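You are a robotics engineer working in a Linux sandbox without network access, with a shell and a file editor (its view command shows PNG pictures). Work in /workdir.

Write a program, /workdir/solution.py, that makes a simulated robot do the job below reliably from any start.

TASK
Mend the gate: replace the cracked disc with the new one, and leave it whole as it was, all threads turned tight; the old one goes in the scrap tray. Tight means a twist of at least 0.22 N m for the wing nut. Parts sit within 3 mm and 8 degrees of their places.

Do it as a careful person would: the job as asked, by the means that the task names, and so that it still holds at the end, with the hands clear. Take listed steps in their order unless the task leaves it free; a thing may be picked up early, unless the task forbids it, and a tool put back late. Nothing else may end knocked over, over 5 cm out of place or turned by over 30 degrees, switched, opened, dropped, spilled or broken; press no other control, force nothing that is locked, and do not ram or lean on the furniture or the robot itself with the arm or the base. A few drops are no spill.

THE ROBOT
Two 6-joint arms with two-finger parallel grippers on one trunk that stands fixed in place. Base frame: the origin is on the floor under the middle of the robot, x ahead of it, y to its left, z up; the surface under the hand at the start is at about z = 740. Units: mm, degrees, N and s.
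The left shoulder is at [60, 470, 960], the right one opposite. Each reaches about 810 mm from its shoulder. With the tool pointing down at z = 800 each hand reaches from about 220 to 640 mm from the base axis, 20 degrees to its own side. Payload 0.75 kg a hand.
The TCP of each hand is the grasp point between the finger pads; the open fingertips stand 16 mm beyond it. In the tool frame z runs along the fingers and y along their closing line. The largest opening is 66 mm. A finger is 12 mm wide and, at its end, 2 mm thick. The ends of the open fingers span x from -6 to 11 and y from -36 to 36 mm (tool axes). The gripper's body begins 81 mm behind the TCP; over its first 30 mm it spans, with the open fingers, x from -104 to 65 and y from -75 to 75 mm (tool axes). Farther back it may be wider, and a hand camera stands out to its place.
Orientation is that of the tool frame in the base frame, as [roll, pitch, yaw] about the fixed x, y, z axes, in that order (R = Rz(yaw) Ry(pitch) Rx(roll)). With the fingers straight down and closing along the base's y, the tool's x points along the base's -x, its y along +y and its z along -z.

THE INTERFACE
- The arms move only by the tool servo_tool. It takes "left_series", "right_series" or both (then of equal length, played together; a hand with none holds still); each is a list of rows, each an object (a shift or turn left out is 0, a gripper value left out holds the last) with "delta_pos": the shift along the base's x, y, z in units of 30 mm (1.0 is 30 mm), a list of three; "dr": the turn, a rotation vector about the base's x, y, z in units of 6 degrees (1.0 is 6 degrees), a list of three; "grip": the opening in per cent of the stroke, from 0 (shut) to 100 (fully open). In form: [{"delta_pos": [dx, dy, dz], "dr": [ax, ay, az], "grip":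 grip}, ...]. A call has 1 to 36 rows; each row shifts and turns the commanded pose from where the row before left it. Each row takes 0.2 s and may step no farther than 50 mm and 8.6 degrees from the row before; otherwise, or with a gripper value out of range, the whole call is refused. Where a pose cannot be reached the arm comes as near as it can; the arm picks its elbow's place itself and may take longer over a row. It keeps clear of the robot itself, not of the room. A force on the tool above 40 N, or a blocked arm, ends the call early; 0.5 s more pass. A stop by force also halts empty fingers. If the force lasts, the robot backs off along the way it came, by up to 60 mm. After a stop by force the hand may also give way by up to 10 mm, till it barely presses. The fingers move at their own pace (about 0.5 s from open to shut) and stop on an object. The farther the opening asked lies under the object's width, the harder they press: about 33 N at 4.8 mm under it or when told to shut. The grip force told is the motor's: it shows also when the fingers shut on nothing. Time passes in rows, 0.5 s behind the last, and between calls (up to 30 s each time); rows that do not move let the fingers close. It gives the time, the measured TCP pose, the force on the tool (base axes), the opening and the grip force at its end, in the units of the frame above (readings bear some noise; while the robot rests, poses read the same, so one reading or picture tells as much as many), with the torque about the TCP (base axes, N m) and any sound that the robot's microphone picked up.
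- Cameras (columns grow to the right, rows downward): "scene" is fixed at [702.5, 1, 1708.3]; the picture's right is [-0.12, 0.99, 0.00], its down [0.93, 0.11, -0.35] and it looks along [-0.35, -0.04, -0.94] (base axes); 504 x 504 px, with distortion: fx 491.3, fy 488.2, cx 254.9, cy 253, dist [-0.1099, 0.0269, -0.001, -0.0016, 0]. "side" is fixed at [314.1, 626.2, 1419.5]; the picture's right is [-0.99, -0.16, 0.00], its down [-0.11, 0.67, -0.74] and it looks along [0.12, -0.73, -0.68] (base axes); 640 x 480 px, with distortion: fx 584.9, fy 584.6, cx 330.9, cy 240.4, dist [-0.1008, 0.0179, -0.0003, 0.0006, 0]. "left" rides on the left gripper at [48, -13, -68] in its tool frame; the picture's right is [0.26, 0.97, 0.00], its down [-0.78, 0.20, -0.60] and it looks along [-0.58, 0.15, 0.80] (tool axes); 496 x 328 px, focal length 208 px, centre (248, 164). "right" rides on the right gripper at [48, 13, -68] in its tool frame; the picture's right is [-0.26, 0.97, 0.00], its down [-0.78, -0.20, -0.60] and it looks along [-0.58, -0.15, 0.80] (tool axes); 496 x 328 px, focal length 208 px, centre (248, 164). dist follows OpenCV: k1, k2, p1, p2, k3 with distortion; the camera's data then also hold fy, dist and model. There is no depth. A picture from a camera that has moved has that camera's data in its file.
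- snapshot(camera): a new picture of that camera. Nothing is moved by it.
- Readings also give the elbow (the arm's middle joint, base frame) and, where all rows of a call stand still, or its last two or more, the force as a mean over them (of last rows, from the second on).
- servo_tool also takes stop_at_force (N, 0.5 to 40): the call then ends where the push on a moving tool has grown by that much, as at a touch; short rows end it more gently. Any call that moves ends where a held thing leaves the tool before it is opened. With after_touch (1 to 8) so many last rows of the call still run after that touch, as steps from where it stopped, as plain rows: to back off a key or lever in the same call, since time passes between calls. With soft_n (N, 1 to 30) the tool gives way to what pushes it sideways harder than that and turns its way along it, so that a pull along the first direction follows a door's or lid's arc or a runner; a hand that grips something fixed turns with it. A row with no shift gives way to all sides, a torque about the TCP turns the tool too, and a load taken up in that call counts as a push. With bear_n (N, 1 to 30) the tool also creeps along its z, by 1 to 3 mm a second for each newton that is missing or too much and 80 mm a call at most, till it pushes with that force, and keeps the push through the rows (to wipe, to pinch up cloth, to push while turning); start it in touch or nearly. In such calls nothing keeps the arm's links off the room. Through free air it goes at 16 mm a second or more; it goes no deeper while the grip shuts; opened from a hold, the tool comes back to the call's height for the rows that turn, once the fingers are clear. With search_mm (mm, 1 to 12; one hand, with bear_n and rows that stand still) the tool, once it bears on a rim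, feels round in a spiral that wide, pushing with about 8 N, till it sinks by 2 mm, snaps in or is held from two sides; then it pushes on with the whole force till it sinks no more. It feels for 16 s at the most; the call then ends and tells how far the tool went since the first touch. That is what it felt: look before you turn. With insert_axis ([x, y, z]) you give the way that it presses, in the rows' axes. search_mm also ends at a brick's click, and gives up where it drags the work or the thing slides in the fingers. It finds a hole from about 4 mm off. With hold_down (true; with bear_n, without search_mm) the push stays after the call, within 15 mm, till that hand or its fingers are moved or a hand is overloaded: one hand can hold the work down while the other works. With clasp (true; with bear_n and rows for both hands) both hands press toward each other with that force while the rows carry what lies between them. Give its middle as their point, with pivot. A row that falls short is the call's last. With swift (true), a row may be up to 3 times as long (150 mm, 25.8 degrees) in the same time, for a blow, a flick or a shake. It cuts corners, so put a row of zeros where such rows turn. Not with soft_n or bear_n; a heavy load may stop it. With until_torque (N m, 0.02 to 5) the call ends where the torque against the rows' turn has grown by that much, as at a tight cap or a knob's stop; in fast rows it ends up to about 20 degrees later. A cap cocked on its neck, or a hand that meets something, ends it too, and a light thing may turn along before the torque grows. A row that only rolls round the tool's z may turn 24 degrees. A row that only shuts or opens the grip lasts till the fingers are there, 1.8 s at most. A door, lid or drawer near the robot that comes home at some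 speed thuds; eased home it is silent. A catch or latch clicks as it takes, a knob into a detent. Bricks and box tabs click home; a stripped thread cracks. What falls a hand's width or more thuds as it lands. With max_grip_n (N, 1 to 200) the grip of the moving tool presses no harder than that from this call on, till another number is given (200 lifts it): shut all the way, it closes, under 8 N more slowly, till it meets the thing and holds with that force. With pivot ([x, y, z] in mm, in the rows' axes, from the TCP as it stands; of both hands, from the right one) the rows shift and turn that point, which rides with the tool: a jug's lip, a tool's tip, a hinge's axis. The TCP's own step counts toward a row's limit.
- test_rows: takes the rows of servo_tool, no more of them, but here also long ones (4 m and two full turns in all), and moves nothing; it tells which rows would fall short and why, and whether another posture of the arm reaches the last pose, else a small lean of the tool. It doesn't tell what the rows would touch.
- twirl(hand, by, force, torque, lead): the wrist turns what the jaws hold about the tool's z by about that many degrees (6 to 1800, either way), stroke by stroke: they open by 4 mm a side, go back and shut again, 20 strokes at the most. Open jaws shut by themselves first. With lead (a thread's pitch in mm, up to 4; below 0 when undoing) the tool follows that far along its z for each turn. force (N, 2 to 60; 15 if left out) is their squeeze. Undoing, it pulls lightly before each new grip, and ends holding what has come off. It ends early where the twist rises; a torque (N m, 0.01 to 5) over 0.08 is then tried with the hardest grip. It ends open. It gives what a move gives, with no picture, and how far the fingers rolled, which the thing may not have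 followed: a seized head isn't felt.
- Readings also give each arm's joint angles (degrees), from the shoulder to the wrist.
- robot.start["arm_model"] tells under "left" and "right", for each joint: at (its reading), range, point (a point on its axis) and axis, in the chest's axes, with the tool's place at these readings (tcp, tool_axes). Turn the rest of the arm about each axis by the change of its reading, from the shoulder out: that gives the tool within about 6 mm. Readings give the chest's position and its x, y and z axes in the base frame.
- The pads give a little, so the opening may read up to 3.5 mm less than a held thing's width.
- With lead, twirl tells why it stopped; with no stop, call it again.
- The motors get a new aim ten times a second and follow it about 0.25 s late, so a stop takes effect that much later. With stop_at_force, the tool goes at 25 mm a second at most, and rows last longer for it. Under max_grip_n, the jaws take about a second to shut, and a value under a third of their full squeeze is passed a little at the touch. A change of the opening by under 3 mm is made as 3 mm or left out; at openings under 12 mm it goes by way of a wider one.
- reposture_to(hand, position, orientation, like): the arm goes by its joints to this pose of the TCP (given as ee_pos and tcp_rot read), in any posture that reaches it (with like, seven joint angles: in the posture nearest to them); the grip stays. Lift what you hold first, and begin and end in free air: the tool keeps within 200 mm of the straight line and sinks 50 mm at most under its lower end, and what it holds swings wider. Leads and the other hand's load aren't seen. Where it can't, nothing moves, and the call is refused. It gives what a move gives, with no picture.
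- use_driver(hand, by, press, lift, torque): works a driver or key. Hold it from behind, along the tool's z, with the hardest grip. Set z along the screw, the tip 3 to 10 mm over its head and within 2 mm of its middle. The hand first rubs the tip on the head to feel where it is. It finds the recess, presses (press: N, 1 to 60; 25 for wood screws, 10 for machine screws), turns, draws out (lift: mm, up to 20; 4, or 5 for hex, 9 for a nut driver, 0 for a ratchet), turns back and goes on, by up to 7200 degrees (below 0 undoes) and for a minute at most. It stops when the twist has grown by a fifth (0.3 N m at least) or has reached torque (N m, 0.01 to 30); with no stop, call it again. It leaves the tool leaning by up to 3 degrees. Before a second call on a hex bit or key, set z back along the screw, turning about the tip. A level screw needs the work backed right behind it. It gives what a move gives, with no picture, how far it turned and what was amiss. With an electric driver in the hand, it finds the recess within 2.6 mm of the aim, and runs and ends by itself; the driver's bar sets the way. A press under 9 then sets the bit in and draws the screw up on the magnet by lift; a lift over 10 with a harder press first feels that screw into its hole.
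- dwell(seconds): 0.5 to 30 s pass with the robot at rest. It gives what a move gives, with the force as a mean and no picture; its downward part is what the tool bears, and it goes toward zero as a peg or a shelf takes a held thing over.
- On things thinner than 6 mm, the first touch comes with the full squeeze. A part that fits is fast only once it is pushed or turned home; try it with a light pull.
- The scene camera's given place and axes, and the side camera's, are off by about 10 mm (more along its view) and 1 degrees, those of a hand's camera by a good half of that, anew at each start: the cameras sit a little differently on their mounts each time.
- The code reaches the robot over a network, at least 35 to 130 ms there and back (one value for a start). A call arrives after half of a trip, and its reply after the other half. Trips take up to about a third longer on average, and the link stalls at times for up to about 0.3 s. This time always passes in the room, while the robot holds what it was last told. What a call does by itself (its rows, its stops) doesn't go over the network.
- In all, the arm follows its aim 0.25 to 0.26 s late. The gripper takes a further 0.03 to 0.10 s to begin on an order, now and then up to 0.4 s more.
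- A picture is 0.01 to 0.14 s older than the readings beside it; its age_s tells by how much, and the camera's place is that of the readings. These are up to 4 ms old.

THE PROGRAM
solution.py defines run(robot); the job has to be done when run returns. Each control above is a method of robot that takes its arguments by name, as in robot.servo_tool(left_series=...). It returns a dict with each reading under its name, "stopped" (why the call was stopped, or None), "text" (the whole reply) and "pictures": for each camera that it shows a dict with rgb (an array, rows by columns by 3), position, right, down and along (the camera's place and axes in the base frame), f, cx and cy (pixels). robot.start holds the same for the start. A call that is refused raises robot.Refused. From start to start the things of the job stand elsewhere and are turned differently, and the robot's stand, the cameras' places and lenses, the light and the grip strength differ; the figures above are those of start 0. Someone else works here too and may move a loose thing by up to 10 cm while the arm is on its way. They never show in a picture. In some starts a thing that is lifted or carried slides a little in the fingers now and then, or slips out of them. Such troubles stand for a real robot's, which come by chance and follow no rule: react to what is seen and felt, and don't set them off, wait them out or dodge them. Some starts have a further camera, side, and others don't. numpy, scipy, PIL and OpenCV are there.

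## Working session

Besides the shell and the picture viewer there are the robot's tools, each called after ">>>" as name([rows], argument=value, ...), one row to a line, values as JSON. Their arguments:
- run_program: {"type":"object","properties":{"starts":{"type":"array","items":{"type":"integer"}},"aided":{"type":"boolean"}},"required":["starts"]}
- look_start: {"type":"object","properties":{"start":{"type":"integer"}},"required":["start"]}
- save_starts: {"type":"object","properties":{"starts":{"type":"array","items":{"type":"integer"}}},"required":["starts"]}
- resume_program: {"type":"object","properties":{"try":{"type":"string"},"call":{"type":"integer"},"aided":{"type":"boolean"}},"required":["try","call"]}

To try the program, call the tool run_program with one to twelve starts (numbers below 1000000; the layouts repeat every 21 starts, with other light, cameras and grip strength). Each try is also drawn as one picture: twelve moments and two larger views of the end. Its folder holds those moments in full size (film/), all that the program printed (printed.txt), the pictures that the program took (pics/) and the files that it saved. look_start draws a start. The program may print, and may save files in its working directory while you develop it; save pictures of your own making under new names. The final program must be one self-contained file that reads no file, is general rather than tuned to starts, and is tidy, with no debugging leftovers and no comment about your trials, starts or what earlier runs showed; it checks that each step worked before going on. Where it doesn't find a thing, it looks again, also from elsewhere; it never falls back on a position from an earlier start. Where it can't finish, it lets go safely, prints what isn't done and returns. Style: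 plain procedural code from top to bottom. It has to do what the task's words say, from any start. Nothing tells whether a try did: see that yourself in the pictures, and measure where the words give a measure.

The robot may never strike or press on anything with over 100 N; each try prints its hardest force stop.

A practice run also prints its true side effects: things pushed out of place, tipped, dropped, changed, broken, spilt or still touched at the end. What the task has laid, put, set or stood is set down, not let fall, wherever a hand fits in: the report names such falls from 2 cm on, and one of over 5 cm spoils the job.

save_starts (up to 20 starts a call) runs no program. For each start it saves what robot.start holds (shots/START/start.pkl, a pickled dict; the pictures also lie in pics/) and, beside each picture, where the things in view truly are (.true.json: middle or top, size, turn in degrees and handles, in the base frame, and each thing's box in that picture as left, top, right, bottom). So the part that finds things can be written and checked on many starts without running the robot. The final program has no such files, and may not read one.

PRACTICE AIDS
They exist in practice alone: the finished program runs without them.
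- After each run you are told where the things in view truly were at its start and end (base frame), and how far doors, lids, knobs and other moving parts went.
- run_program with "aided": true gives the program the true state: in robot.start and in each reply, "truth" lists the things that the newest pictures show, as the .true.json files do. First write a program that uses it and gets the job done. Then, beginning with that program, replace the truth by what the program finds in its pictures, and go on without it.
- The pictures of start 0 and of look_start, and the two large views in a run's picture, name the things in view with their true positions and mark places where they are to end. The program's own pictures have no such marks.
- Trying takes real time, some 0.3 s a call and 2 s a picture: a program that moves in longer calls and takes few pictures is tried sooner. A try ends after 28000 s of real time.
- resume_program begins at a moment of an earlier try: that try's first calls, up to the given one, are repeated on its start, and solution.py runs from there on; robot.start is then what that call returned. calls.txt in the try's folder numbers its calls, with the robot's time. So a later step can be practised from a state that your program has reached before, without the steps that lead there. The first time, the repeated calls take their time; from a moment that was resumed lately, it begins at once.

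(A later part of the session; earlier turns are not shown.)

```bash
cd /workdir && cat src/20_vision.py src/30_parts.py
```

```text
# ---------------------------------------------------------------- pictures

def told_camera(picture):
    axes = np.c_[picture["right"], picture["down"], picture["along"]]
    return frame(Rotation.from_matrix(axes).as_matrix(), picture["position"])


def project(picture, pose, points):
    """Pixels of points given in a frame whose pose in the camera is known."""
    seen = carry(pose, points)
    x, y = np.moveaxis(seen[..., :2] / np.maximum(seen[..., 2:], 1.0), -1, 0)
    if picture.get("dist") is not None:
        k1, k2, p1, p2, k3 = picture["dist"]
        r2 = np.minimum(x * x + y * y, 1.5)
        gain = 1 + k1 * r2 + k2 * r2 ** 2 + k3 * r2 ** 3
        x, y = (x * gain + 2 * p1 * x * y + p2 * (r2 + 2 * x * x),
                y * gain + p1 * (r2 + 2 * y * y) + 2 * p2 * x * y)
    return np.stack([picture["f"] * x + picture["cx"], picture.get("fy", picture["f"]) * y + picture["cy"]], -1)


def sample(image, pixels):
    pixels = pixels.astype(np.float32)
    return cv2.remap(image, pixels[..., 0], pixels[..., 1], cv2.INTER_LINEAR)


def soften(image, sigma=0.6):
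    return cv2.GaussianBlur(image.astype(np.float32), (0, 0), sigma)


def clear_view(arm, picture, gap):
    """1 where a hand's picture shows the room, 0 on the fingers and at the border."""
    hidden = np.zeros(picture["rgb"].shape[:2], np.uint8)
    for outline in FINGER:
        for side in (1, -1):
            corners = np.add(outline, [0, gap / 2, 0]) * [1, side, 1]
            cv2.fillPoly(hidden, [np.int32(np.round(project(picture, inv(arm.mount), corners)))], 1)
    hidden[[0, -1]] = hidden[:, [0, -1]] = 1
    return 1.0 - cv2.dilate(hidden, np.ones((5, 5))).astype(np.float32)


# An outline is an array of rows: a point on an edge, then the edge's direction.
# Seen from the camera, the brighter side lies to the left of that direction.

def polygon(corners, z=0.0, spacing=3.3):
    rows = []
    for a, b in zip(np.array(corners, float), np.roll(corners, -1, 0)):
        length = np.linalg.norm(b - a)
        count = max(1, round((length - 2) / spacing))
        for run in 1 + (length - 2) * (np.arange(count) + 0.5) / count:
            rows.append([*(a + (b - a) * run / length), z, *((b - a) / length), 0])
    return np.array(rows)


def circle(x, y, z, radius, count, sense=1):
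    angles = np.arange(count) * 2 * np.pi / count
    cos, sin, one = np.cos(angles), np.sin(angles), np.ones(count)
    return np.c_[x + radius * cos, y + radius * sin, z * one, -sense * sin, sense * cos, 0 * one]


def panel_outline():
    side = [(-46, -95)]
    for middle in 81 + (2 * np.arange(10) - 9) * 254 / 21:
        side += [(middle - 6.15, -95), (middle - 6.15, -100), (middle + 6.15, -100), (middle + 6.15, -95)]
    side.append((208, -95))
    corners = list(side)
    for y in (-68, 68):
        corners += [(208, y - 6.5), (212, y - 6.5), (212, y + 6.5), (208, y + 6.5)]
    corners += [(x, -y) for x, y in side[::-1]]
    for y in np.arange(3, -4, -1) * 380 / 15:
        corners += [(-46, y + 6.28), (-41, y + 6.28), (-41, y - 6.28), (-46, y - 6.28)]
    slots = [polygon([(190.6, y - 6.3), (190.6, y + 6.3), (195.4, y + 6.3), (195.4, y - 6.3)])
             for y in range(-72, 73, 24)]
    return np.vstack([polygon(corners)] + slots)


def finger_outline(gap):
    rows = []
    for side in (-1, 1):
        mirror, out = np.array([1, side, 1]), np.array([0, gap / 2, 0])
        for point, way, runs, sense in (((8.26, 2.03, 16), (0.202, 0.43, -1), np.linspace(2, 26, 16), -1),
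                                        ((6.1, -0.14, 16), (-1, 0, 0), np.linspace(1.5, 6, 6), 1),
                                        ((-1.41, -0.16, 16), (-0.364, 0.1, -1), np.linspace(3, 40, 16), 1)):
            way = np.array(way) * mirror
            rows += [np.r_[(point + out) * mirror + run * way, -sense * side * way] for run in runs]
    return np.array(rows)


def edge_normals(picture, pose, outline):
    """Pixels of an outline and the unit normals there, pointing to the brighter side."""
    pixels = project(picture, pose, outline[:, :3])
    along = project(picture, pose, outline[:, :3] + 0.05 * outline[:, 3:]) - pixels
    normals = np.c_[along[:, 1], -along[:, 0]]
    return pixels, normals / (np.linalg.norm(normals, axis=1)[:, None] + 1e-12)


def hunt_edges(picture, image, clear, pose, outline, slide, sway, steep):
    """Search widely about a guessed pose for the one where the outline lies on the picture's edges.

    slide is how far the thing may be off along its x, y and z and about its z, sway how far the camera's aim."""
    random = np.random.default_rng(0)
    best = pose[None]
    for blur, scale, count in ((5, 1, 6000), (3, 0.4, 3000), (2, 0.15, 2000), (1.2, 0.06, 1500)):
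        smooth = soften(image, blur) * blur / 8
        slope = np.dstack([cv2.Sobel(smooth, -1, 1, 0) * clear, cv2.Sobel(smooth, -1, 0, 1) * clear])
        steps = random.normal(size=(count, 7)) * scale * np.r_[slide, sway, sway, sway]
        steps[:len(best)] = 0
        poses = (frames(rot(steps[:, 4:]), np.zeros((count, 3))) @ best[np.arange(count) % len(best)]
                 @ frames(rot(steps[:, 3:4] * [0, 0, 1]), steps[:, :3]))
        pixels = project(picture, np.eye(4), carry_all(poses, outline[:, :3]))
        rise = (sample(slope, pixels) * edge_normals(picture, best[0], outline)[1]).sum(2)
        best = poses[np.argsort(-np.tanh(rise / steep).sum(1))[:20]]
    return best[0]


def fit_edges(picture, image, clear, pose, outline, spread, reaches=(4, 3, 2, 2, 2), least=6.0):
    """Refine a pose on the edges nearby; spread is how far each of its six parts may be off.

    Gives the pose, the number of edge points that agree and the number in view."""
    image, total = soften(image), np.zeros(7)
    prior = np.diag((0.3 / np.r_[spread, 0.5]) ** 2)
    rows = np.arange(len(outline))
    for reach in reaches:
        pixels, normals = edge_normals(picture, pose, outline)
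        runs = np.arange(-reach - 1, reach + 1.01, 0.5)
        profile = sample(image, pixels[:, None] + runs[:, None] * normals[:, None])
        rise = profile[:, 2:] - profile[:, :-2]
        peak = 1 + rise[:, 1:-1].argmax(1)
        before, top, after = (rise[rows, peak + k] for k in (-1, 0, 1))
        curve = np.minimum(before - 2 * top + after, -1e-6)
        found = runs[peak + 1] + 0.5 * np.clip(0.5 * (before - after) / curve, -1, 1)
        shown = sample(clear, pixels[None])[0] > 0.99
        good = shown & (top > least) & (top >= before) & (top >= after)
        slopes = [((project(picture, pose @ nudge(1e-3 * part), outline[:, :3]) - pixels) * normals).sum(1) / 1e-3
                  for part in np.eye(6)]
        jacobian = np.column_stack(slopes + [np.ones(len(outline))])
        found, step = found - total[6], np.zeros(7)
        for width in (1, 1, 0.25, 0.25, 0.25, 0.25):
            weights = good / (1 + ((found - jacobian @ step) / (reach * width)) ** 2) ** 2
            weighted = jacobian.T * weights
            step = np.linalg.solve(weighted @ jacobian + prior, weighted @ found - prior @ total)
        pose, total = pose @ nudge(step), total + step
    return pose, int((good & (np.abs(found - jacobian @ step) < 0.6)).sum()), int(shown.sum())


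def find_mount(arm, picture):
    """Where the hand's camera truly sits, from the outline of the fingers in its picture."""
    side = 1 if arm.hand == "left" else -1
    right, along = np.array([0.2555 * side, 0.9668, 0]), np.array([-0.5768, 0.1526 * side, 0.8025])
    drawn = frame(Rotation.from_matrix(np.c_[right, np.cross(along, right), along]).as_matrix(),
                  (47.6, -12.6 * side, -67.9))
    grey = picture["rgb"].mean(2)
    outline, clear = finger_outline(arm.gap), np.ones(grey.shape, np.float32)
    shades = np.log(np.clip(grey, 15, 90))
    pose = hunt_edges(picture, shades, clear, inv(drawn), outline, (4.5, 4.5, 4.5, 0), 0.5, 0.33)
    pose[:3, :3] = inv(drawn)[:3, :3]
    pose = hunt_edges(picture, shades, clear, pose, outline, (1.5, 1.5, 1.5, 0), 0.0, 0.33)
    return inv(fit_edges(picture, np.minimum(grey, 130), clear, pose, outline, [5, 5, 5, 0.4, 0.4, 0.4],
                         (3, 2, 2, 2, 2), 4.0)[0])


def look(arm):
    """A new picture of the hand's camera."""
    picture = dict(S.robot.snapshot(camera=arm.hand)["pictures"][arm.hand])
    picture["clear"] = clear_view(arm, picture, arm.gap)
    return picture


def camera(arm):
    return tool(arm) @ arm.mount


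def shift_panel(state):
    """Take on a new state; what lies on the panel goes with it."""
    stood = panel()
    S.state = state
    for part in S.parts:
        if part.pose[2, 3] > PANEL_Z - 6:
            part.pose = panel() @ inv(stood) @ part.pose


def update_state(arm, seen, slide):
    """Kalman step on the joints' bend and the panel's place, given the tool's pose in the panel's frame.

    Where that pose comes as a surprise, the panel is taken to have been pushed by up to slide."""
    S.doubt += np.diag(np.r_[np.full(12, 0.08), 0.5, 0.5, 0.2] ** 2)
    state, noise = S.state, 0.1 ** 2 * np.eye(6)
    for step in range(3):
        board = flat(*state[12:14], PANEL_Z, state[14])
        pose, jacobian = forward(arm, arm.angles + state[arm.span])
        slopes = np.zeros((6, 15))
        slopes[:, arm.span] = jacobian
        slopes[:2, 12:14] = -np.eye(2)
        slopes[:, 14] = -np.r_[np.radians(np.cross([0, 0, 1], pose[:3, 3] - board[:3, 3])), 0, 0, 1]
        miss = offset(pose, board @ seen) + slopes @ (state - S.state)
        if step == 0 and miss @ inv(slopes @ S.doubt @ slopes.T + noise) @ miss > 40:
            S.doubt[12:, 12:] += np.diag([slide, slide, 0.4 * slide]) ** 2
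        gain = S.doubt @ slopes.T @ inv(slopes @ S.doubt @ slopes.T + noise)
        state = S.state + gain @ miss
    S.doubt = S.doubt - gain @ slopes @ S.doubt
    shift_panel(state)


def sight_panel(arm, picture, slides=(0, 5)):
    """Measure the panel in a hand's picture, searching as widely as slides tell, and bring the state up to date."""
    red, clear, guess = picture["rgb"][..., 0], picture["clear"], inv(camera(arm)) @ panel()
    outline = PANEL
    for part in S.parts:
        if part is not arm.part and not on_stud(part):
            outline = outline[np.linalg.norm(outline[:, :2] - on_panel(part.pose)[:2, 3], axis=1) > part.radius + 4]
    for slide in slides:
        spread = (slide, slide, 4, slide / 4)
        pose = hunt_edges(picture, red, clear, guess, outline[::2], spread, 2.0, 15.0) if slide else guess
        pose, agreed, shown = fit_edges(picture, red, clear, pose, outline, [10, 10, 10, 5, 5, 5])
        if agreed >= max(42, 0.75 * shown):
            update_state(arm, inv(arm.mount @ pose), slide)
            return True
    return False


PANEL = panel_outline()


# ---------------------------------------------------------------- the loose parts in pictures

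# A shape is an array of rows: a point on an edge, the edge's direction, the normals of the two
# faces that meet there, and 1 if the edge shows only where it is the outline of a round wall.

def tube(x, y, bottom, top, radius, count, hole=False):
    rows = []
    for angle in np.arange(count) * 360 / count:
        out, along, up = rot([0, 0, angle]).T
        place, wall = np.array([x, y, 0]) + radius * out, -out if hole else out
        rows.append([*(place + top * up), *along, *up, *wall, 0])
        if not hole:
            rows.append([*(place + bottom * up), *along, *wall, *wall, 0])
            faces = [*rot([0, 0, 180 / count]) @ out, *rot([0, 0, -180 / count]) @ out]
            rows += [[*(place + z * up), *up, *faces, 1] for z in np.arange(bottom + 2, top - 1.5, 2)]
    return np.array(rows)


def prism(profile, thickness, spacing):
    """A plate that stands on the x axis; its profile runs anticlockwise in x and z."""
    corners, side = np.insert(np.array(profile, float), 1, 0, axis=1), np.array([0.0, 1.0, 0.0])
    ways = np.roll(corners, -1, 0) - corners
    lengths = np.linalg.norm(ways, axis=1)
    ways /= lengths[:, None]
    outs, rows = np.cross(side, ways), []
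    for k, corner in enumerate(corners):
        for sense in (1, -1):
            rows += [[*(corner + run * ways[k] + sense * side * thickness / 2), *ways[k], *(sense * side), *outs[k], 0]
                     for run in np.arange(spacing, lengths[k] - spacing / 2, spacing)]
            rows += [[*(corner + sense * run * side), *side, *outs[k], *outs[k - 1], 0]
                     for run in np.arange(spacing / 2, thickness / 2, spacing)]
    return np.array(rows)


def disc_shape():
    vents = [tube(x, y, 0, 3, 1.5, 4, True) for x in (-6, 0, 6) for y in (18, 24, 30)]
    return np.vstack([tube(0, 0, 0, 3, 41, 72), tube(0, 0, 0, 3, 3.5, 12, True), tube(-24, 0, 0, 3, 12, 36, True),
                      prism([(19, 3), (37, 3), (37, 18), (19, 18)], 11, 3)] + vents)


def spacer_shape():
    return np.vstack([tube(0, 0, 0, 16, 9, 32), tube(0, 0, 0, 16, 3.6, 16, True)])


def nut_shape():
    wing = prism([(7, 0.6), (14, 4.6), (18, 15.1), (16.2, 20), (10.2, 19.8), (6.5, 10.3)], 3.3, 1.5)
    wing = wing[wing[:, 0] > 7]
    return np.vstack([tube(0, 0, 0, 10.1, 7, 28), tube(0, 0, 0, 10.1, 3.2, 20, True),
                      wing, wing * ([-1, -1, 1] * 4 + [1])])


def tray_shape():
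    return prism([(-65, 0), (65, 0), (65, 30), (-65, 30)], 130, 6)


def edge_field(picture):
    """How strongly and in which direction edges run at each pixel, as a vector of twice their angle."""
    if "field" not in picture:
        image = soften(16 * np.sqrt(picture["rgb"] + 4.0), 0.7)
        dx, dy = cv2.Scharr(image, -1, 1, 0) / 32, cv2.Scharr(image, -1, 0, 1) / 32
        xx, yy, xy = (dx * dx).mean(2), (dy * dy).mean(2), (dx * dy).mean(2)
        scale = soften(xx + yy, 2) + 2 * np.median(xx + yy) + 0.5
        picture["field"] = np.dstack([(xx - yy) / scale, 2 * xy / scale])
    return picture["field"]


def edge_support(picture, field, poses, shape):
    """For each pose in the camera: the support of each of the shape's edge points, and whether it shows."""
    turns = poses[:, :3, :3].transpose(0, 2, 1)
    seen, ways = carry_all(poses, shape[:, :3]), shape[:, 3:6] @ turns
    eyes = -(turns @ poses[:, :3, 3:])[..., 0]
    first, second = (eyes @ shape[:, k:k + 3].T > (shape[:, :3] * shape[:, k:k + 3]).sum(1) for k in (6, 9))
    pixels = project(picture, np.eye(4), seen)
    u, v = (ways[..., k] * seen[..., 2] - ways[..., 2] * seen[..., k] for k in (0, 1))
    values = sample(field, pixels)
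    support = (values[..., 0] * (v * v - u * u) - values[..., 1] * 2 * u * v) / (u * u + v * v + 1e-9)
    shows = (first | second) & ~(first & second & (shape[:, 12] > 0)) & (sample(picture["clear"], pixels) > 0.5)
    return support * shows, shows


def fit_shape(picture, pose, shape, reach, pivot=np.eye(4), count=2500):
    """Find a shape near a pose in the camera; reach is how far it may be shifted and turned in the pivot's frame.

    Gives the pose and the mean support of its edges."""
    random, reach = np.random.default_rng(0), np.array(reach, float)
    size, pixel = np.abs(shape[:, :3]).max(), pose[2, 3] / picture["f"]
    grain = np.r_[np.full(3, abs(pixel)), np.full(3, np.degrees(abs(pixel) / size))]
    steps = random.uniform(-1, 1, (2 * count, 6)) * reach
    for blur, spread, keep in ((2.5, 2.5, 120), (1.5, 1.2, 40), (0.8, 0.6, 12), (0, 0.3, 6), (0, 0.15, 3), (0, 0, 1)):
        field = soften(edge_field(picture), blur) if blur else edge_field(picture)
        poses = frames(rot(steps[:, 3:] * [1, 1, 0]) @ rot(steps[:, 3:] * [0, 0, 1]), steps[:, :3])
        poses = pose @ pivot @ poses @ inv(pivot)
        support, shows = edge_support(picture, field, poses, shape[::2] if blur > 1 else shape)
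        order = np.argsort(-support.sum(1))[:keep]
        steps = steps[order][np.arange(min(count, 150 * keep)) % keep]
        steps[keep:] += random.normal(size=steps[keep:].shape) * np.minimum(spread * grain, reach / 2)
        steps = np.clip(steps, -reach, reach)
    return poses[order[0]], support[order[0]].sum() / max(shows[order[0]].sum(), len(shape) / 3)


def make_thing(name, shape, period, pinch=(0, 0, 0), width=0.0, seat=0.0):
    """period is the turn after which it looks the same, pinch where the fingertips take it,
    width its width there, seat its height on the stud."""
    return SimpleNamespace(name=name, shape=shape, period=period, pinch=np.array(pinch, float), width=width, seat=seat,
                           radius=np.abs(shape[:, :2]).max(), top=shape[:, 2].max(), pose=None, bound=True)


def hide_held(arm, picture):
    """The picture with the held part masked out."""
    clear = picture["clear"].copy()
    if arm.part:
        pixels = project(picture, inv(arm.mount) @ arm.held, arm.part.shape[:, :3])
        cv2.fillConvexPoly(clear, cv2.convexHull(np.int32(pixels)), 0)
    return dict(picture, clear=clear)


def check_hold(arm, picture):
    """Measure how the part sits in the fingers. Only a clear tilt or slide is believed at once."""
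    part, seen = arm.part, inv(arm.mount) @ arm.held
    pads, turn = inv(arm.held) @ frame(place=TIP + [2, 0, -4]), {0: 0, 180: 12, 360: 4}[part.period]
    pose, quality = fit_shape(picture, seen, part.shape, [2.5, 1.5, 2.5, 0, 3 * (part.radius > 30), turn], pads)
    slid, better = fit_shape(picture, seen, part.shape, [7, 1.5, 7, 2, 20, turn], pads)
    if max(quality, better) < LEAST_QUALITY:
        return False
    clear = better > max(1.12 * quality, min(quality + 0.3, 1.0))
    change = offset(arm.held, arm.mount @ (slid if clear else pose))
    share = 1.0 if clear or np.linalg.norm(change[:3]) > 1.5 else 0.5
    arm.held = frame(rot(share * change[3:]) @ arm.held[:3, :3], arm.held[:3, 3] + share * change[:3])
    return True


def watch(arm, slides=(0, 5)):
    """Take a picture; measure the held part and the panel in it."""
    picture = look(arm)
    if arm.part:
        check_hold(arm, dict(picture, clear=clear_view(arm, picture, arm.gap + 8)))
    picture = hide_held(arm, picture)
    picture["sighted"] = sight_panel(arm, picture, slides)
    return picture


def spot(arm, thing, picture, reach=4.0, turn=15.0, rise=1.5, least=LEAST_QUALITY):
    """Measure a thing that lies about where it is thought to."""
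    rise, tilt = (rise, 0) if picture["sighted"] else (rise + reach / 2, 2.5 * (thing.radius > 30))
    pose, quality = fit_shape(picture, inv(camera(arm)) @ thing.pose, thing.shape,
                              [reach, reach, rise, tilt, tilt, min(turn, thing.period / 2)])
    if thing.period == 360 and LEAST_QUALITY < quality < 1.2:
        turned, better = fit_shape(picture, pose, thing.shape, [1.5, 1.5, 0, 0, 0, 180])
        pose = turned if better > 1.1 * quality else pose
    if quality < least:
        return False
    thing.pose = camera(arm) @ pose
    ray, above = thing.pose[:3, 3] - camera(arm)[:3, 3], thing.pose[2, 3] - PANEL_Z
    if picture["sighted"] and abs(above) < 2 and not on_stud(thing):
        thing.pose[:3, 3] -= ray * above / ray[2]
    return True
```

```bash
cd /workdir && cat src/35_survey.py src/38_plan.py; cat w/t.sh; cat src/x12.py
```

```text
# ---------------------------------------------------------------- the table from above

def map_pixels(picture, eye, height):
    """Where each place of the map, at this height, lies in a picture taken from the pose eye."""
    return project(picture, inv(eye), np.dstack([MAP, np.full(MAP.shape[:2], height)]))


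def overhead(picture, height):
    """A fixed camera's picture as a map of the plane at this height."""
    return sample(soften(picture["rgb"], 0.8), map_pixels(picture, told_camera(picture), height))


def oblong(length, width, yaw, size):
    """A square piece of map, so many cells to each side, with an oblong about its middle."""
    places = np.moveaxis(np.mgrid[-size:size + 1, -size:size + 1], 0, -1) * CELL @ rot([0, 0, yaw])[:2, :2]
    return (np.abs(places) < [length / 2, width / 2]).all(2), places


def tints(image):
    """Red and blue against green."""
    logs = np.log(image + 8.0)
    return logs[..., 0] - logs[..., 1], logs[..., 2] - logs[..., 1]


def is_red(image):
    red, blue = tints(image)
    return (red > 0.35) & (red + blue > 0.2)


def is_orange(image):
    red, blue = tints(image)
    return (red > 0.15) & (blue < -0.35) & (red - blue > 0.7)


def map_panel(picture):
    """The panel's frame from a fixed camera's picture, or None."""
    bright, view = overhead(picture, PANEL_Z)[..., 0], inv(told_camera(picture))
    matches = []
    for yaw in range(0, 360, 4):
        inside, places = oblong(250, 196, yaw, 45)
        pattern = inside - 0.55 * (np.linalg.norm(places + [81, 0], axis=2) < 41)
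        _, score, _, (column, row) = cv2.minMaxLoc(cv2.matchTemplate(bright, soften(pattern), cv2.TM_CCOEFF_NORMED))
        matches.append((score, *MAP[row + 45, column + 45], yaw))
    best, most = None, 0.55 * len(PANEL)
    for _, x, y, yaw in sorted(matches, reverse=True)[:8]:
        pose, agreed, _ = fit_edges(picture, picture["rgb"][..., 0], np.ones(picture["rgb"].shape[:2], np.float32),
                                    view @ flat(x, y, PANEL_Z, yaw) @ flat(-81, 0, 0), PANEL,
                                    [10, 10, 3, 0.1, 0.1, 5], (3, 3, 2, 2, 1.5, 1.5))
        if agreed > most:
            best, most = inv(view) @ pose, agreed
    return best


def map_thing(picture, thing, coloured, area):
    """A thing's pose from a fixed camera's picture, by its colour, its area and then its edges; or None."""
    count, _, stats, middles = cv2.connectedComponentsWithStats(
        cv2.morphologyEx(coloured.astype(np.uint8), cv2.MORPH_OPEN, np.ones((3, 3))))
    view, best, most = inv(told_camera(picture)), None, LEAST_QUALITY
    for k in range(1, count):
        if 0.6 < stats[k, cv2.CC_STAT_AREA] * CELL ** 2 / area < 1.5:
            x, y = MAP[0, 0] + CELL * middles[k][::-1]
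            pose, quality = fit_shape(picture, view @ flat(x, y, TABLE_Z), thing.shape,
                                      [14, 14, 12, 0, 0, thing.period / 2])
            if quality > most:
                pose = inv(view) @ pose
                best, most = flat(*pose[:2, 3], TABLE_Z, heading(pose)), quality
    return best


def spot_tray(arm, picture):
    """Measure the tray by its red in a hand's picture; a part of it in view is enough."""
    pixels = map_pixels(picture, camera(arm), TABLE_Z + 27)
    votes = (2.0 * is_red(sample(soften(picture["rgb"]), pixels)) - 1) * (sample(picture["clear"], pixels) > 0.99)
    away, fits = np.linalg.norm(MAP - S.tray.pose[:2, 3], axis=2), []
    for turn in range(-45, 45, 5):
        scores = cv2.filter2D(votes, -1, 1.0 * oblong(130, 130, heading(S.tray.pose) + turn, 24)[0])
        merits = scores - np.where(away < 135, 0.25 * away + 0.3 * abs(turn), np.inf)
        fits.append((merits.max(), scores.flat[merits.argmax()], *MAP.reshape(-1, 2)[merits.argmax()], turn))
    _, score, x, y, turn = max(fits)
    if score < max(40, 0.6 * (votes[np.linalg.norm(MAP - [x, y], axis=2) < 110] > 0).sum()):
        return False
    S.tray.pose = flat(x, y, TABLE_Z, heading(S.tray.pose) + turn)
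    return True


def map_bare(picture, board):
    """How far the bare table reaches round each place of the map."""
    image = overhead(picture, TABLE_Z + 8)
    span = np.linalg.norm(MAP - carry(board, (81, 0, 0))[:2], axis=2)
    near, red = (span > 165) & (span < 200), tints(image)[0]
    bare = (soften(red, 1.0) < np.quantile(red[near], 0.3) + 0.12) & (image.max(2) > 15) & (image.max(2) < 235)
    return cv2.distanceTransform(bare.astype(np.uint8), cv2.DIST_L2, 5) * CELL


def survey(wanted):
    """Put both arms aside and find the panel and the wanted things with a fixed camera."""
    for arm in S.arms:
        retire(arm)
    for name in ("scene", "side", "scene"):
        if name not in S.robot.start["pictures"]:
            continue
        picture = dict(S.robot.snapshot(camera=name)["pictures"][name])
        picture["clear"] = np.ones(picture["rgb"].shape[:2], np.float32)
        board = map_panel(picture)
        image = overhead(picture, TABLE_Z + 8)
        poses = [map_thing(picture, thing, is_red(image), 17500) if thing is S.tray else
                 map_thing(picture, thing, is_orange(image), 4800) for thing in wanted]
        if board is None or any(pose is None for pose in poses):
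            continue
        S.board, S.bare = flat(*board[:2, 3], PANEL_Z, heading(board)), map_bare(picture, board)
        shift_panel(np.r_[S.state[:12], board[:2, 3], heading(board)])
        S.doubt[12:], S.doubt[:, 12:] = 0, 0
        S.doubt[12:, 12:] = np.diag([20.0, 20.0, 2.0]) ** 2
        S.skew, S.surveyed = np.eye(4), wanted
        for thing, pose in zip(wanted, poses):
            thing.pose = pose
        return
    raise Trouble("the fixed cameras do not show " + ", ".join(["the panel"] + [thing.name for thing in wanted]))


# ---------------------------------------------------------------- room and reach

def cells(points):
    """Row and column of points on the map."""
    index = np.clip(np.round((points[..., :2] - MAP[0, 0]) / CELL).astype(int), 0, np.array(MAP.shape[:2]) - 1)
    return index[..., 0], index[..., 1]


def beyond_panel(points):
    """How far points lie outside the panel's border; below 0 inside."""
    return (np.abs(carry(inv(panel()), points)[..., :2] - [81, 0]) - [127, 100]).max(-1)


def relief(without):
    """A map of the heights of the panel, its stud, the tray and all parts but one."""
    heights = np.where(beyond_panel(np.dstack([MAP, np.zeros(MAP.shape[:2])])) < 0, PANEL_Z, TABLE_Z)
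    things = [thing for thing in S.parts + [S.tray] if thing is not without]
    points = np.vstack([carry(panel(), (0, 0, STUD_TOP))] + [carry(thing.pose, thing.shape[:, :3]) for thing in things])
    np.maximum.at(heights, cells(points), points[:, 2])
    return cv2.dilate(heights, np.ones((3, 3)))


def hand_points(gap):
    """Points on the fingers, and a little below the gripper's body and its camera."""
    fingers = [(x, side * (gap / 2 + thick), 16 - 43 * run) for run in (0.1, 0.3, 0.6, 1.0) for side in (1, -1)
               for x in (-1.4 - 15.6 * run, 7 + 10 * run) for thick in (0, 2 + 18.5 * run)]
    body = [(x, y, -69) for x in np.linspace(-104, 65, 12) for y in np.linspace(-75, 75, 11)]
    return np.array(fingers + body + [(x, y, -50) for x in (36, 60) for y in (-26, 0, 26)])


def nearest_arm(pose):
    return min(S.arms, key=lambda arm: np.linalg.norm((pose[:3, 3] - arm.shoulder)[:2]))


def strain(arm, poses):
    """How awkward each of these tool poses is for the arm; infinite where it is out of reach."""
    reach = carry_all(poses, WRIST[None])[:, 0] - arm.shoulder
    length = np.linalg.norm(reach, axis=1)
    across = np.cross([0, 0, 1], reach) / np.linalg.norm(reach[:, :2], axis=1)[:, None]
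    droop = np.degrees(np.arccos(np.minimum(length / 606, 1)))
    forearm = Rotation.from_rotvec(across * droop[:, None], degrees=True).apply(reach / length[:, None])
    x, y, z = np.einsum("nij,ni->jn", poses[:, :3, :3], forearm)
    pitch, spin = np.degrees(np.arccos(z)), np.degrees(np.abs(np.arctan2(y, -x)))
    slope = droop + np.degrees(np.arcsin(reach[:, 2] / length))
    cost = np.maximum([(length - 560) / 20, (spin - 140) / 25, (50 - pitch) / 10, (17 - slope) / 2], 0).sum(0)
    return np.where((length > 220) & (length < 599) & (pitch > 30) & (spin < 162) & (slope > 13.5), cost, np.inf)


def effort(arm, poses, grasp, heights):
    """The cost of taking or leaving a part at each of these poses; infinite where the hand has no room."""
    tools = poses @ grasp.pose
    cost = strain(arm, tools) + np.abs(wrap(heading(tools) - heading(panel()) - 190)) / 150
    possible = np.isfinite(cost)
    points = carry_all(tools[possible], hand_points(grasp.width + 16))
    cost[possible] += np.where((points[..., 2] > heights[cells(points)]).all(1), 0, np.inf)
    return cost


def make_grasp(part, way, lean):
    """The tool in the part's frame: its camera side towards the heading way, leaning about the closing line."""
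    pose = raised(upright(*part.pinch, way), 6 * np.sin(np.radians(abs(lean)))) @ frame(rot([0, lean, 0]))
    return SimpleNamespace(pose=pose @ frame(place=-TIP - [2, 0, 0]), width=18.0 if way % 180 else part.width,
                           lean=lean, cost=(lean / (14 if part.radius > 30 else 6)) ** 2 + {180: 0, 0: 1}.get(way, 3))


def free_places(part, heights):
    """Poses on the panel or the bare table where the part can be put down, and the cost of each."""
    size = 2 * int((part.radius + 3) / CELL) + 1
    room = cv2.getStructuringElement(cv2.MORPH_ELLIPSE, (size, size))
    points = np.dstack([MAP, heights])
    outside, away = beyond_panel(points), np.linalg.norm(MAP - panel()[:2, 3], axis=2)
    bare = S.bare[cells(carry(inv(S.skew), points))]
    free = (cv2.dilate(heights, room) == heights) & (away < 260) & np.where(
        heights == PANEL_Z, outside < -12 - part.radius / 2, (heights == TABLE_Z) & (bare > part.radius + 20))
    crowding = cv2.distanceTransform((heights <= PANEL_Z).astype(np.uint8), cv2.DIST_L2, 5) * CELL - part.radius
    cost = away / 200 + 3.0 * (heights == TABLE_Z) + np.maximum(30 - crowding, 0) / 10
    if part.radius < 30:
        farthest = np.max([np.linalg.norm(MAP - arm.shoulder[:2], axis=2) for arm in S.arms], axis=0)
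        cost += np.maximum(660 - farthest, 0) / 30 + 100 * (away < 45 + part.radius)
    chosen = np.zeros_like(free)
    chosen[::3, ::3] = free[::3, ::3]
    yaws = heading(part.pose) + np.arange(0, 360, 30)
    poses = frames(rot(np.tile(yaws, chosen.sum())[:, None] * [0, 0, 1]), np.repeat(points[chosen], len(yaws), 0))
    return poses, np.repeat(cost[chosen], len(yaws))


def plan(part, goals, finals, direct):
    """Choose the part's next trip: to one of the goals, held by one of the final grasps, or to a place on the way.

    Gives None if no arm can do either. At the stud, which is a single goal, a leaning hand costs extra."""
    heights, lean_cost = relief(part), 0.3 if len(goals) == 1 else 0.0
    places, costs = free_places(part, heights)
    onward = np.full(len(places), np.inf)
    for arm in S.arms:
        for grasp in finals:
            last = effort(arm, goals, grasp, heights).min() + grasp.cost + abs(grasp.lean) * lean_cost
            onward = np.minimum(onward, costs + last + effort(arm, places, grasp, heights))
    places, onward = places[np.isfinite(onward)], onward[np.isfinite(onward)]
    lying = np.array([part.pose @ flat(0, 0, 0, turn) for turn in range(0, 360, part.period or 30)])
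    trips = []
    for arm in S.arms:
        for grasp in part.grasps:
            first = effort(arm, lying, grasp, heights) + grasp.cost + 0.5 * (arm is not S.active)
            if not np.isfinite(first.min()):
                continue
            start = lying[first.argmin()]
            ways = [(places, onward + 3, False)] if len(places) else []
            if direct and any(grasp is other for other in finals):
                ways.append((goals, abs(grasp.lean) * lean_cost, True))
            for ends, later, final in ways:
                swing = np.abs(wrap(heading(ends) - heading(start))) * (abs(grasp.lean) + 1) / 600
                cost = first.min() + effort(arm, ends, grasp, heights) + later + swing
                trips.append(SimpleNamespace(cost=cost.min(), arm=arm, grasp=grasp, start=start,
                                             end=ends[cost.argmin()], final=final))
    return min((trip for trip in trips if np.isfinite(trip.cost)), key=lambda trip: trip.cost, default=None)


def choose(arm, poses, costs):
    """The one of these poses at which the held part is easiest to leave, or None."""
    grasp = SimpleNamespace(pose=inv(arm.held), width=arm.width)
    swing = np.abs(wrap(heading(poses) - heading(carried(arm)))) / 300
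    costs = costs + swing + effort(arm, poses, grasp, relief(arm.part))
    return poses[costs.argmin()] if np.isfinite(costs).any() else None


def travel(arm, goal, gap=None):
    """Take the hand, with what it holds, straight to a pose above the work, rising over whatever is in the way."""
    heights = np.maximum(cv2.dilate(relief(arm.part), np.ones((7, 7))), PANEL_Z + 7)
    points = hand_points(max(arm.gap, gap or 0))
    if arm.part:
        points = np.vstack([points, carry(arm.held, arm.part.shape[::2, :3])])
    for _ in range(2):
        first, final = joints(arm), posture(arm, goal)
        start, end = carry(tool(arm), TIP), carry(goal, TIP)
        count = int(max(np.linalg.norm(end - start) / (14 if arm.part else 24), np.abs(final - first).max() / 7)) + 1
        shares = np.arange(count + 1)[:, None] / count
        postures = first + shares * (final - first)
        poses = np.array([forward(arm, angles)[0] for angles in postures])
        poses[:, :3, 3] += start + shares * (end - start) - carry_all(poses, TIP[None])[:, 0]
        swept = carry_all(poses, points)
        rises = np.maximum((heights[cells(swept)] + 11 - swept[..., 2]).max(1), 0)
        rises = (rises - 6.0 * count * np.abs(shares - shares.T)).max(1)
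        if rises[0] < 5:
            break
        lift(arm, rises[0])
    postures = [solve(arm, raised(*step[:2]), step[2]) for step in zip(poses, rises, postures)]
    drive(arm, postures[1:] + postures[-1:], gap)
    relax(arm)


def viewpoint(arm, target, height, turn=0.0):
    """A pose from which the hand's camera shows a place from about this height; turn is the wrist's roll."""
    yaw = home(arm, frame(place=target)) + turn
    pose = upright(*target[:2], target[2] + height + TIP[2], yaw) @ frame(place=(0.35 * height - 10, 0, 0))
    out = pose[:2, 3] - arm.shoulder[:2]
    reach = np.sqrt(585 ** 2 - (carry(pose, WRIST) - arm.shoulder)[2] ** 2)
    pose[:2, 3] = arm.shoulder[:2] + out * min(1, reach / np.linalg.norm(out))
    return pose


def retire(arm):
    """Put an arm aside, clear of the table and of the fixed cameras' view."""
    if tool(arm)[2, 3] < 880:
        travel(arm, viewpoint(arm, np.r_[tool(arm)[:2, 3], PANEL_Z], 125,
                              wrap(heading(tool(arm)) - home(arm, tool(arm))) / 2))
    rest = upright(330, 480 * arm.side, 1000, 180)
    if np.linalg.norm(tool(arm)[:3, 3] - rest[:3, 3]) > 60:
        swing_to(arm, rest)
    if S.active is arm:
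        S.active = None
#!/bin/bash
# t.sh run pattern nlines [occurrence]
f=$(ls -d /workdir/runs/$1)/trace.txt
n=$(grep -n -- "$2" $f | sed -n "${4:-1}p" | cut -d: -f1)
sed -n "$((n-${5:-0})),$((n+$3))p" $f | sed 's/tilt \[[^]]*\] //; s/ Tz [-0-9.]*//; s/  */ /g' | cut -c1-${W:-170}
```

```bash
cd /workdir && diff <(sed -n '/^def undo_nut/,/^def do_up_nut/p' src_bak3/40_steps.py) <(sed -n '/^def undo_nut/,/^def do_up_nut/p' src/40_steps.py); for s in 52 53 57; do echo ---- $s; f=runs/040_start$s/trace.txt; n=$(grep -n "== make_trip" $f | head -1 | cut -d: -f1); sed -n "$((n-42)),$((n+22))p" $f | grep -v "settle\|lift " | sed 's/tilt \[[^]]*\] //; s/  */ /g' | cut -c1-130; done
```

```text
4c4,5
<     The last half turn leaves its wings along the panel."""
---
>     At the thread's end a nut that has caught again is freed by a short turn inwards.
>     The last stroke no longer bears on it and leaves its wings along the panel."""
8c9,10
<         low = on_panel(S.nut.pose)[2, 3] < 21 and stroke < 2
---
>         height, end = on_panel(S.nut.pose)[2, 3], 90
>         low = height < 21 and stroke < 2
12,13c14,20
<         along = min(wrap(heading(panel()) - home(arm, panel()) - 110, 180) + 110, 155)
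<         roll(arm, (90 if stroke < strokes - 1 else along) - wrist_roll(arm))
---
>         elif stroke >= strokes - 2 or height > 24.6:
>             roll(arm, -24)
>         if stroke == strokes - 1:
>             roll(arm, 50)
>             relax(arm, 0)
>             end = min(wrap(heading(panel()) - home(arm, panel()) - 110, 180) + 110, 155)
>         roll(arm, end - wrist_roll(arm))
---- 52
 157 #123 roll l [-1.9 -1.6 33.7] yaw 117 gap 46.1 Fz -1.4 Tz -0.05 
 watch 13 + (96, 98) [393.4 -51.9 -80.6] TW 388 -52 740 y-80 t0
 spot wing nut q1.35 [0.2 -0.2 22.8 -86.3 0.0] T -0 1 24 y-86 t0
 159 #125 roll l [0.4 -0.2 34.4] yaw 106 gap 46.1 Fz -2.2 Tz 0.02 
 162 #128 grip l [-0.2 -0.7 24.9] yaw 106 gap 12.6 Fz 0.1 Tz 0.03 
 163 #129 press l [-0.2 -0.5 25.0] yaw 106 gap 12.6 Fz 12.7 Tz 0.01 
 166 #130 roll l [-1.1 1.2 24.9] yaw -64 gap 12.2 Fz 9.3 Tz -0.06 
 168 #132 grip l [-1.3 0.9 26.7] yaw -64 gap 46.2 Fz -0.2 Tz -0.02 
 171 #134 roll l [-0.0 1.2 33.8] yaw 117 gap 46.2 Fz -1.4 Tz 0.01 
 watch 14 + (104, 104) [392.7 -50.6 -80.9] TW 388 -51 740 y-81 t0
 spot wing nut q1.31 [-0.0 -0.0 24.0 -86.1 0.0] T -0 -1 24 y95 t0
 172 #136 roll l [1.3 1.2 33.5] yaw 106 gap 46.2 Fz -0.7 Tz 0.01 
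 174 #138 grip l [-0.7 -0.3 25.7] yaw 106 gap 12.6 Fz 1.6 Tz 0.0 
 176 #139 press l [-0.7 -0.1 25.7] yaw 106 gap 12.6 Fz 11.6 Tz 0.0 
 178 #140 roll l [-0.8 -0.5 25.2] yaw -64 gap 12.1 Fz 8.8 Tz -0.07 
 181 #142 grip l [-1.8 -1.0 25.2] yaw -64 gap 46.1 Fz 0.7 Tz 0.0 
 184 #144 roll l [-0.4 -0.3 36.8] yaw 117 gap 46.1 Fz -1.7 Tz 0.03 
 watch 15 + (105, 105) [391.8 -49.0 -80.9] TW 387 -49 740 y-80 t0
 spot wing nut q1.38 [0.2 -0.2 24.0 -86.4 0.0] T -0 0 25 y-87 t0
 185 #146 roll l [1.2 -0.1 37.5] yaw 105 gap 46.1 Fz -1.9 Tz 0.01 
 187 #148 grip l [-0.5 -0.2 26.9] yaw 106 gap 12.6 Fz 3.5 Tz -0.03 
 189 #149 press l [-0.6 -0.2 26.9] yaw 106 gap 12.6 Fz 12.2 Tz 0.07 
 190 #150 roll l [-0.7 -0.2 26.9] yaw 82 gap 12.6 Fz 9.8 Tz 0.05 
 192 #151 roll l [-0.9 -0.5 26.6] yaw -64 gap 12.1 Fz 7.8 Tz -0.04 
 195 #153 grip l [-1.3 -0.4 28.1] yaw -64 gap 46.1 Fz 1.4 Tz 0.02 
 198 #155 roll l [1.2 0.3 37.2] yaw 117 gap 46.1 Fz -1.9 Tz -0.04 
 watch 16 + (105, 106) [391.4 -47.9 -80.7] TW 386 -48 740 y-80 t0
 spot wing nut q1.43 [0.1 0.2 24.3 -87.5 0.0] T -0 1 25 y93 t0
 199 #157 roll l [2.2 0.5 36.9] yaw 104 gap 46.1 Fz -1.0 Tz 0.02 
 201 #159 grip l [-0.4 -0.5 27.4] yaw 105 gap 12.8 Fz 2.9 Tz -0.04 
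 203 #160 press l [-0.4 -0.5 27.4] yaw 105 gap 12.8 Fz 10.6 Tz 0.02 
 204 #161 roll l [-0.6 -0.4 27.3] yaw 81 gap 12.6 Fz 9.2 Tz 0.04 
 205 #162 roll l [-1.4 -0.7 26.4] yaw 128 gap 13.1 Fz 9.4 Tz -0.39 
 208 #164 roll l [-0.6 -0.5 27.0] yaw -0 gap 12.2 Fz 0.0 Tz -0.09 
 211 #166 grip l [-1.3 -0.6 27.9] yaw -0 gap 46.2 Fz -0.7 Tz -0.02 
== make_trip wing nut
 plan left way 180 lean 0 cost 6.0 [0.0 0.0 25.3 -20.4 0.0] -> [-24.8 70.7 0.0 9.6 0.0] False
 222 #170 travel l [0.3 -2.2 74.6] yaw 160 gap 30.3 Fz -0.8 Tz 0.0 
 watch 17 NO (28, 180) [391.4 -47.9 -80.7] TW 292 40 740 y174 t0
 spot wing nut q1.15 [0.5 -0.7 25.6 -26.1 0.0] T 0 1 25 y80 t0
== take left wing nut 
 watch 18 NO (30, 140) [391.4 -47.9 -80.7] TW 292 40 740 y174 t0
 spot wing nut q1.34 [1.0 -0.6 25.0 -26.3 0.0] T 0 1 25 y80 t0
 watch 19 NO (22, 152) [391.4 -47.9 -80.7] TW 292 40 740 y174 t0
 spot wing nut q1.43 [1.3 -0.3 25.0 -26.2 0.0] T 0 1 25 y80 t0
 233 #181 grip l [3.4 -1.3 26.9] yaw 154 gap 12.9 Fz 0.5 Tz -0.03 
== draw_off left
 watch 20 NO (11, 136) [391.4 -47.9 -80.7] TW 292 40 740 y174 t0 q1.33/1.35 at [1.3 -0.2 24.9 -26.3 0.0] T -0 0 25 y80 t0
 watch 21 NO (15, 130) [391.4 -47.9 -80.7] TW 293 40 747 y174 t1 q1.33/1.34 at [1.0 0.6 34.2 -26.2 0.9] T -0 0 34 y80 t1
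 240 #187 grip l [4.4 0.5 28.3] yaw 154 gap 30.1 Fz 0.2 Tz -0.01 
==! draw_off False
== undo_nut left
 246 #191 travel l [-1.3 -0.4 54.4] yaw 117 gap 46.1 Fz -2.5 Tz 0.0 
 watch 22 NO (9, 91) [391.4 -47.9 -80.7] TW 293 39 740 y174 t2
== find_panel left
---- 53
 watch 14 + (144, 144) [371.6 -128.7 -93.6] TW 366 -127 740 y-93 t0
 spot wing nut q1.21 [0.4 0.3 23.2 33.5 0.0] T 1 1 24 y33 t0
 160 #128 roll r [-3.9 2.2 39.8] yaw -134 gap 45.9 Fz 0.0 Tz 0.01 
 162 #130 grip r [0.9 -0.9 25.7] yaw -135 gap 12.7 Fz 4.1 Tz 0.01 
 164 #131 press r [1.1 -0.7 25.8] yaw -134 gap 12.4 Fz 13.3 Tz -0.01 
 166 #132 roll r [1.4 -0.1 25.8] yaw 56 gap 12.1 Fz 9.7 Tz -0.01 
 169 #134 grip r [0.9 -0.6 25.7] yaw 56 gap 45.9 Fz 0.1 Tz -0.01 
 172 #136 roll r [-0.1 -0.0 34.6] yaw -123 gap 45.9 Fz -1.4 Tz -0.01 
 watch 15 + (142, 142) [371.5 -129.5 -93.2] TW 365 -128 740 y-93 t0
 spot wing nut q1.33 [0.2 0.1 24.2 33.5 0.0] T -0 1 24 y-147 t0
 173 #138 roll r [-1.1 0.8 35.6] yaw -135 gap 45.9 Fz -0.9 Tz -0.02 
 177 #142 grip r [-0.3 -0.3 27.9] yaw -134 gap 12.4 Fz 0.9 Tz 0.03 
 178 #143 press r [-0.4 -0.4 27.8] yaw -134 gap 12.4 Fz 14.4 Tz -0.02 
 179 #144 roll r [-0.3 -0.3 27.8] yaw -158 gap 12.4 Fz 10.0 Tz 0.02 
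 182 #145 roll r [0.4 0.0 27.6] yaw 55 gap 12.1 Fz 9.9 Tz -0.08 
 184 #147 grip r [0.0 -0.2 27.6] yaw 55 gap 45.9 Fz -0.6 Tz -0.03 
 187 #149 roll r [-0.9 -0.2 35.6] yaw -123 gap 45.9 Fz -0.7 Tz 0.06 
 watch 16 + (142, 142) [371.4 -129.3 -93.2] TW 365 -128 740 y-93 t0
 spot wing nut q1.11 [1.0 0.4 23.9 31.6 0.0] T -0 1 25 y32 t0
 188 #151 roll r [-1.0 -0.1 35.3] yaw -137 gap 45.9 Fz -1.8 Tz -0.03 
 190 #153 grip r [-0.8 -1.0 28.4] yaw -136 gap 12.1 Fz 2.9 Tz 0.0 
 192 #154 press r [-0.7 -0.6 28.4] yaw -136 gap 12.1 Fz 15.2 Tz 0.02 
 193 #155 roll r [-1.3 0.1 28.3] yaw -160 gap 12.1 Fz 13.4 Tz 0.05 
 196 #156 roll r [1.5 1.9 28.2] yaw 54 gap 12.1 Fz 14.0 Tz -0.07 
 197 #158 grip r [1.1 1.9 28.3] yaw 54 gap 45.9 Fz -0.6 Tz -0.01 
 201 #160 roll r [-0.8 2.7 35.5] yaw -123 gap 45.9 Fz -0.8 Tz 0.03 
 watch 17 + (139, 139) [371.6 -129.6 -93.3] TW 365 -128 740 y-93 t0
 spot wing nut q1.48 [0.3 -0.0 24.6 33.9 0.0] T -0 1 25 y-146 t0
 202 #162 roll r [-1.0 2.0 36.0] yaw -135 gap 45.9 Fz 0.0 Tz -0.04 
 204 #164 grip r [-0.5 -0.8 27.9] yaw -134 gap 12.4 Fz 3.7 Tz -0.03 
 205 #165 press r [-0.2 -0.6 28.0] yaw -134 gap 12.4 Fz 13.9 Tz -0.01 
 206 #166 roll r [-0.1 -0.5 28.0] yaw -158 gap 12.4 Fz 10.9 Tz 0.01 
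 208 #167 roll r [0.1 -0.8 27.5] yaw -111 gap 12.1 Fz 10.6 Tz -0.55 
 210 #169 roll r [-0.5 -1.4 27.3] yaw -1 gap 12.1 Fz 0.2 Tz -0.16 
 212 #171 grip r [-0.4 -1.2 27.4] yaw -1 gap 45.9 Fz 0.5 Tz -0.01 
== make_trip wing nut
 plan right way 180 lean 0 cost 4.9 [-0.0 0.0 25.5 159.4 0.0] -> [84.6 48.7 0.0 9.4 0.0] False
 218 #175 travel r [-2.1 -0.2 74.8] yaw -21 gap 30.1 Fz -1.3 Tz -0.05 
 watch 18 NO (7, 91) [371.6 -129.6 -93.3] TW 429 8 740 y42 t0
 spot wing nut q1.00 [-1.5 -1.4 25.6 156.0 0.0] T 0 0 25 y-159 t0
== take right wing nut 
 watch 19 NO (13, 76) [371.6 -129.6 -93.3] TW 429 8 740 y42 t0
 spot wing nut q1.08 [-1.6 -1.0 24.8 155.7 0.0] T 0 0 25 y-159 t0
 watch 20 NO (10, 57) [371.6 -129.6 -93.3] TW 429 8 740 y42 t0
 spot wing nut q1.14 [-1.5 -1.1 25.5 155.7 0.0] T 0 0 25 y-159 t0
 watch 21 NO (9, 65) [371.6 -129.6 -93.3] TW 429 8 740 y42 t0
 spot wing nut q1.10 [-0.9 -1.2 24.5 155.4 0.0] T 0 0 25 y-159 t0
 231 #188 grip r [-4.9 0.4 30.1] yaw -25 gap 12.7 Fz 0.1 Tz -0.01 
== draw_off right
 watch 22 NO (9, 58) [371.6 -129.6 -93.3] TW 429 9 740 y42 t0 q0.84/0.85 at [-2.3 -0.4 25.3 155.7 0.0] T -0 -1 26 y-159 t0
 watch 23 NO (5, 57) [371.6 -129.6 -93.3] TW 429 7 739 y42 t2 q0.97/0.99 at [-1.0 -1.0 31.2 155.8 0.9] T 0 0 31 y-159 t2
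 237 #193 grip r [-4.2 -0.2 28.9] yaw -25 gap 29.8 Fz 0.0 Tz -0.04 
==! draw_off False
== undo_nut right
---- 57
 145 #121 roll l [-0.8 1.3 36.0] yaw 123 gap 46.2 Fz -2.1 Tz -0.03 
 watch 13 + (151, 151) [427.3 -40.4 -82.9] TW 418 -43 740 y-84 t0
 spot wing nut q1.45 [0.3 -0.3 22.8 -80.6 0.0] T 0 -1 24 y-80 t0
 146 #123 roll l [0.1 1.5 36.2] yaw 111 gap 46.2 Fz -0.5 Tz 0.04 
 149 #125 grip l [0.7 -1.0 27.7] yaw 111 gap 12.5 Fz -0.3 Tz -0.04 
 150 #126 press l [0.5 -0.8 27.7] yaw 111 gap 12.5 Fz 12.5 Tz 0.05 
 153 #127 roll l [-0.7 0.4 27.5] yaw -58 gap 12.2 Fz 11.8 Tz -0.08 
 154 #129 grip l [0.1 0.6 27.8] yaw -58 gap 46.2 Fz -0.8 Tz 0.02 
 158 #131 roll l [2.0 1.7 37.3] yaw 123 gap 46.2 Fz -1.8 Tz 0.02 
 watch 14 + (151, 152) [427.6 -40.9 -83.1] TW 418 -44 740 y-84 t0
 spot wing nut q1.52 [0.2 -0.2 23.6 -80.1 0.0] T -0 -0 24 y100 t0
 159 #133 roll l [2.0 1.8 37.4] yaw 112 gap 46.2 Fz -0.5 Tz 0.07 
 162 #136 grip l [0.8 -0.5 28.7] yaw 112 gap 12.5 Fz 3.7 Tz -0.07 
 163 #137 press l [0.9 -0.4 28.9] yaw 112 gap 12.5 Fz 8.0 Tz 0.04 
 165 #138 roll l [-0.4 1.0 28.6] yaw -58 gap 12.2 Fz 11.5 Tz -0.01 
 167 #140 grip l [-0.6 0.9 28.1] yaw -58 gap 46.2 Fz -1.3 Tz 0.02 
 170 #142 roll l [1.4 2.2 37.3] yaw 123 gap 46.2 Fz -1.0 Tz -0.03 
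 watch 15 + (149, 151) [427.5 -41.4 -83.2] TW 418 -44 740 y-84 t0
 spot wing nut q1.55 [0.0 -0.2 24.4 -80.3 0.0] T 0 -1 25 y-80 t0
 171 #144 roll l [0.7 1.7 38.0] yaw 112 gap 46.2 Fz -0.6 Tz 0.04 
 174 #146 grip l [0.5 -1.2 28.6] yaw 111 gap 12.5 Fz -1.0 Tz 0.01 
 175 #147 press l [0.3 -1.0 28.6] yaw 112 gap 12.5 Fz 9.6 Tz 0.07 
 176 #148 roll l [-0.2 -1.1 28.6] yaw 88 gap 12.5 Fz 8.1 Tz 0.03 
 179 #149 roll l [-2.1 0.1 28.1] yaw -58 gap 12.2 Fz 14.5 Tz -0.04 
 181 #151 grip l [-1.8 -0.4 26.3] yaw -58 gap 46.2 Fz 0.1 Tz 0.04 
 184 #153 roll l [0.4 0.7 38.6] yaw 124 gap 46.2 Fz -1.5 Tz -0.03 
 watch 16 + (150, 152) [427.2 -40.7 -82.7] TW 417 -44 740 y-83 t0
 spot wing nut q1.55 [0.4 -0.4 24.4 -81.0 0.0] T -0 1 25 y99 t0
 185 #155 roll l [1.1 1.6 38.9] yaw 111 gap 46.2 Fz -0.4 Tz 0.02 
 188 #158 grip l [1.4 -0.2 29.5] yaw 111 gap 12.5 Fz 4.4 Tz 0.03 
 189 #159 press l [1.3 -0.1 29.6] yaw 111 gap 12.5 Fz 9.4 Tz 0.07 
 190 #160 roll l [1.2 -0.2 29.5] yaw 88 gap 12.5 Fz 10.4 Tz 0.07 
 191 #161 roll l [1.7 -1.1 28.5] yaw 135 gap 12.9 Fz 11.8 Tz -0.51 
 195 #163 roll l [2.3 -1.6 28.8] yaw -1 gap 12.2 Fz -2.6 Tz -0.09 
 196 #165 grip l [2.3 -1.3 29.0] yaw -1 gap 46.2 Fz -0.1 Tz 0.01 
== make_trip wing nut
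 plan left way 180 lean 0 cost 7.1 [0.0 0.0 25.4 -20.5 0.0] -> [-82.7 50.1 -17.0 9.5 0.0] False
 207 #169 travel l [2.3 -2.0 77.1] yaw 159 gap 30.4 Fz -1.7 Tz 0.0 
 watch 17 NO (29, 182) [427.2 -40.7 -82.7] TW 331 58 740 y161 t0
 spot wing nut q1.12 [5.1 -1.2 24.7 -29.7 0.0] T -0 -0 25 y86 t0
== take left wing nut 
 watch 18 NO (17, 182) [427.2 -40.7 -82.7] TW 331 58 740 y161 t0
 spot wing nut q1.19 [5.1 -1.2 24.8 -30.0 0.0] T -0 -0 25 y86 t0
 watch 19 NO (12, 134) [427.2 -40.7 -82.7] TW 331 58 740 y161 t0
 spot wing nut q1.13 [5.2 -1.3 24.5 -29.8 0.0] T -0 -0 25 y86 t0
 watch 20 NO (13, 121) [427.2 -40.7 -82.7] TW 331 58 740 y161 t0
 spot wing nut q1.01 [5.0 -1.4 24.7 -30.3 0.0] T -0 -0 25 y86 t0
 221 #184 grip l [7.3 -2.7 26.3] yaw 150 gap 12.9 Fz 2.2 Tz -0.02 
== draw_off left
 watch 21 NO (5, 100) [427.2 -40.7 -82.7] TW 331 58 740 y161 t0 q0.94/0.95 at [5.0 -1.4 24.7 -30.1 0.0] T -0 -0 25 y86 t0
 watch 22 NO (5, 107) [427.2 -40.7 -82.7] TW 330 62 744 y161 t1 q0.87/0.90 at [0.9 -2.0 30.1 -30.3 1.5] T -0 -0 30 y86 t1
 226 #189 grip l [9.9 -3.9 30.3] yaw 150 gap 30.0 Fz -1.7 Tz 0.01 
==! draw_off False
== undo_nut left
```

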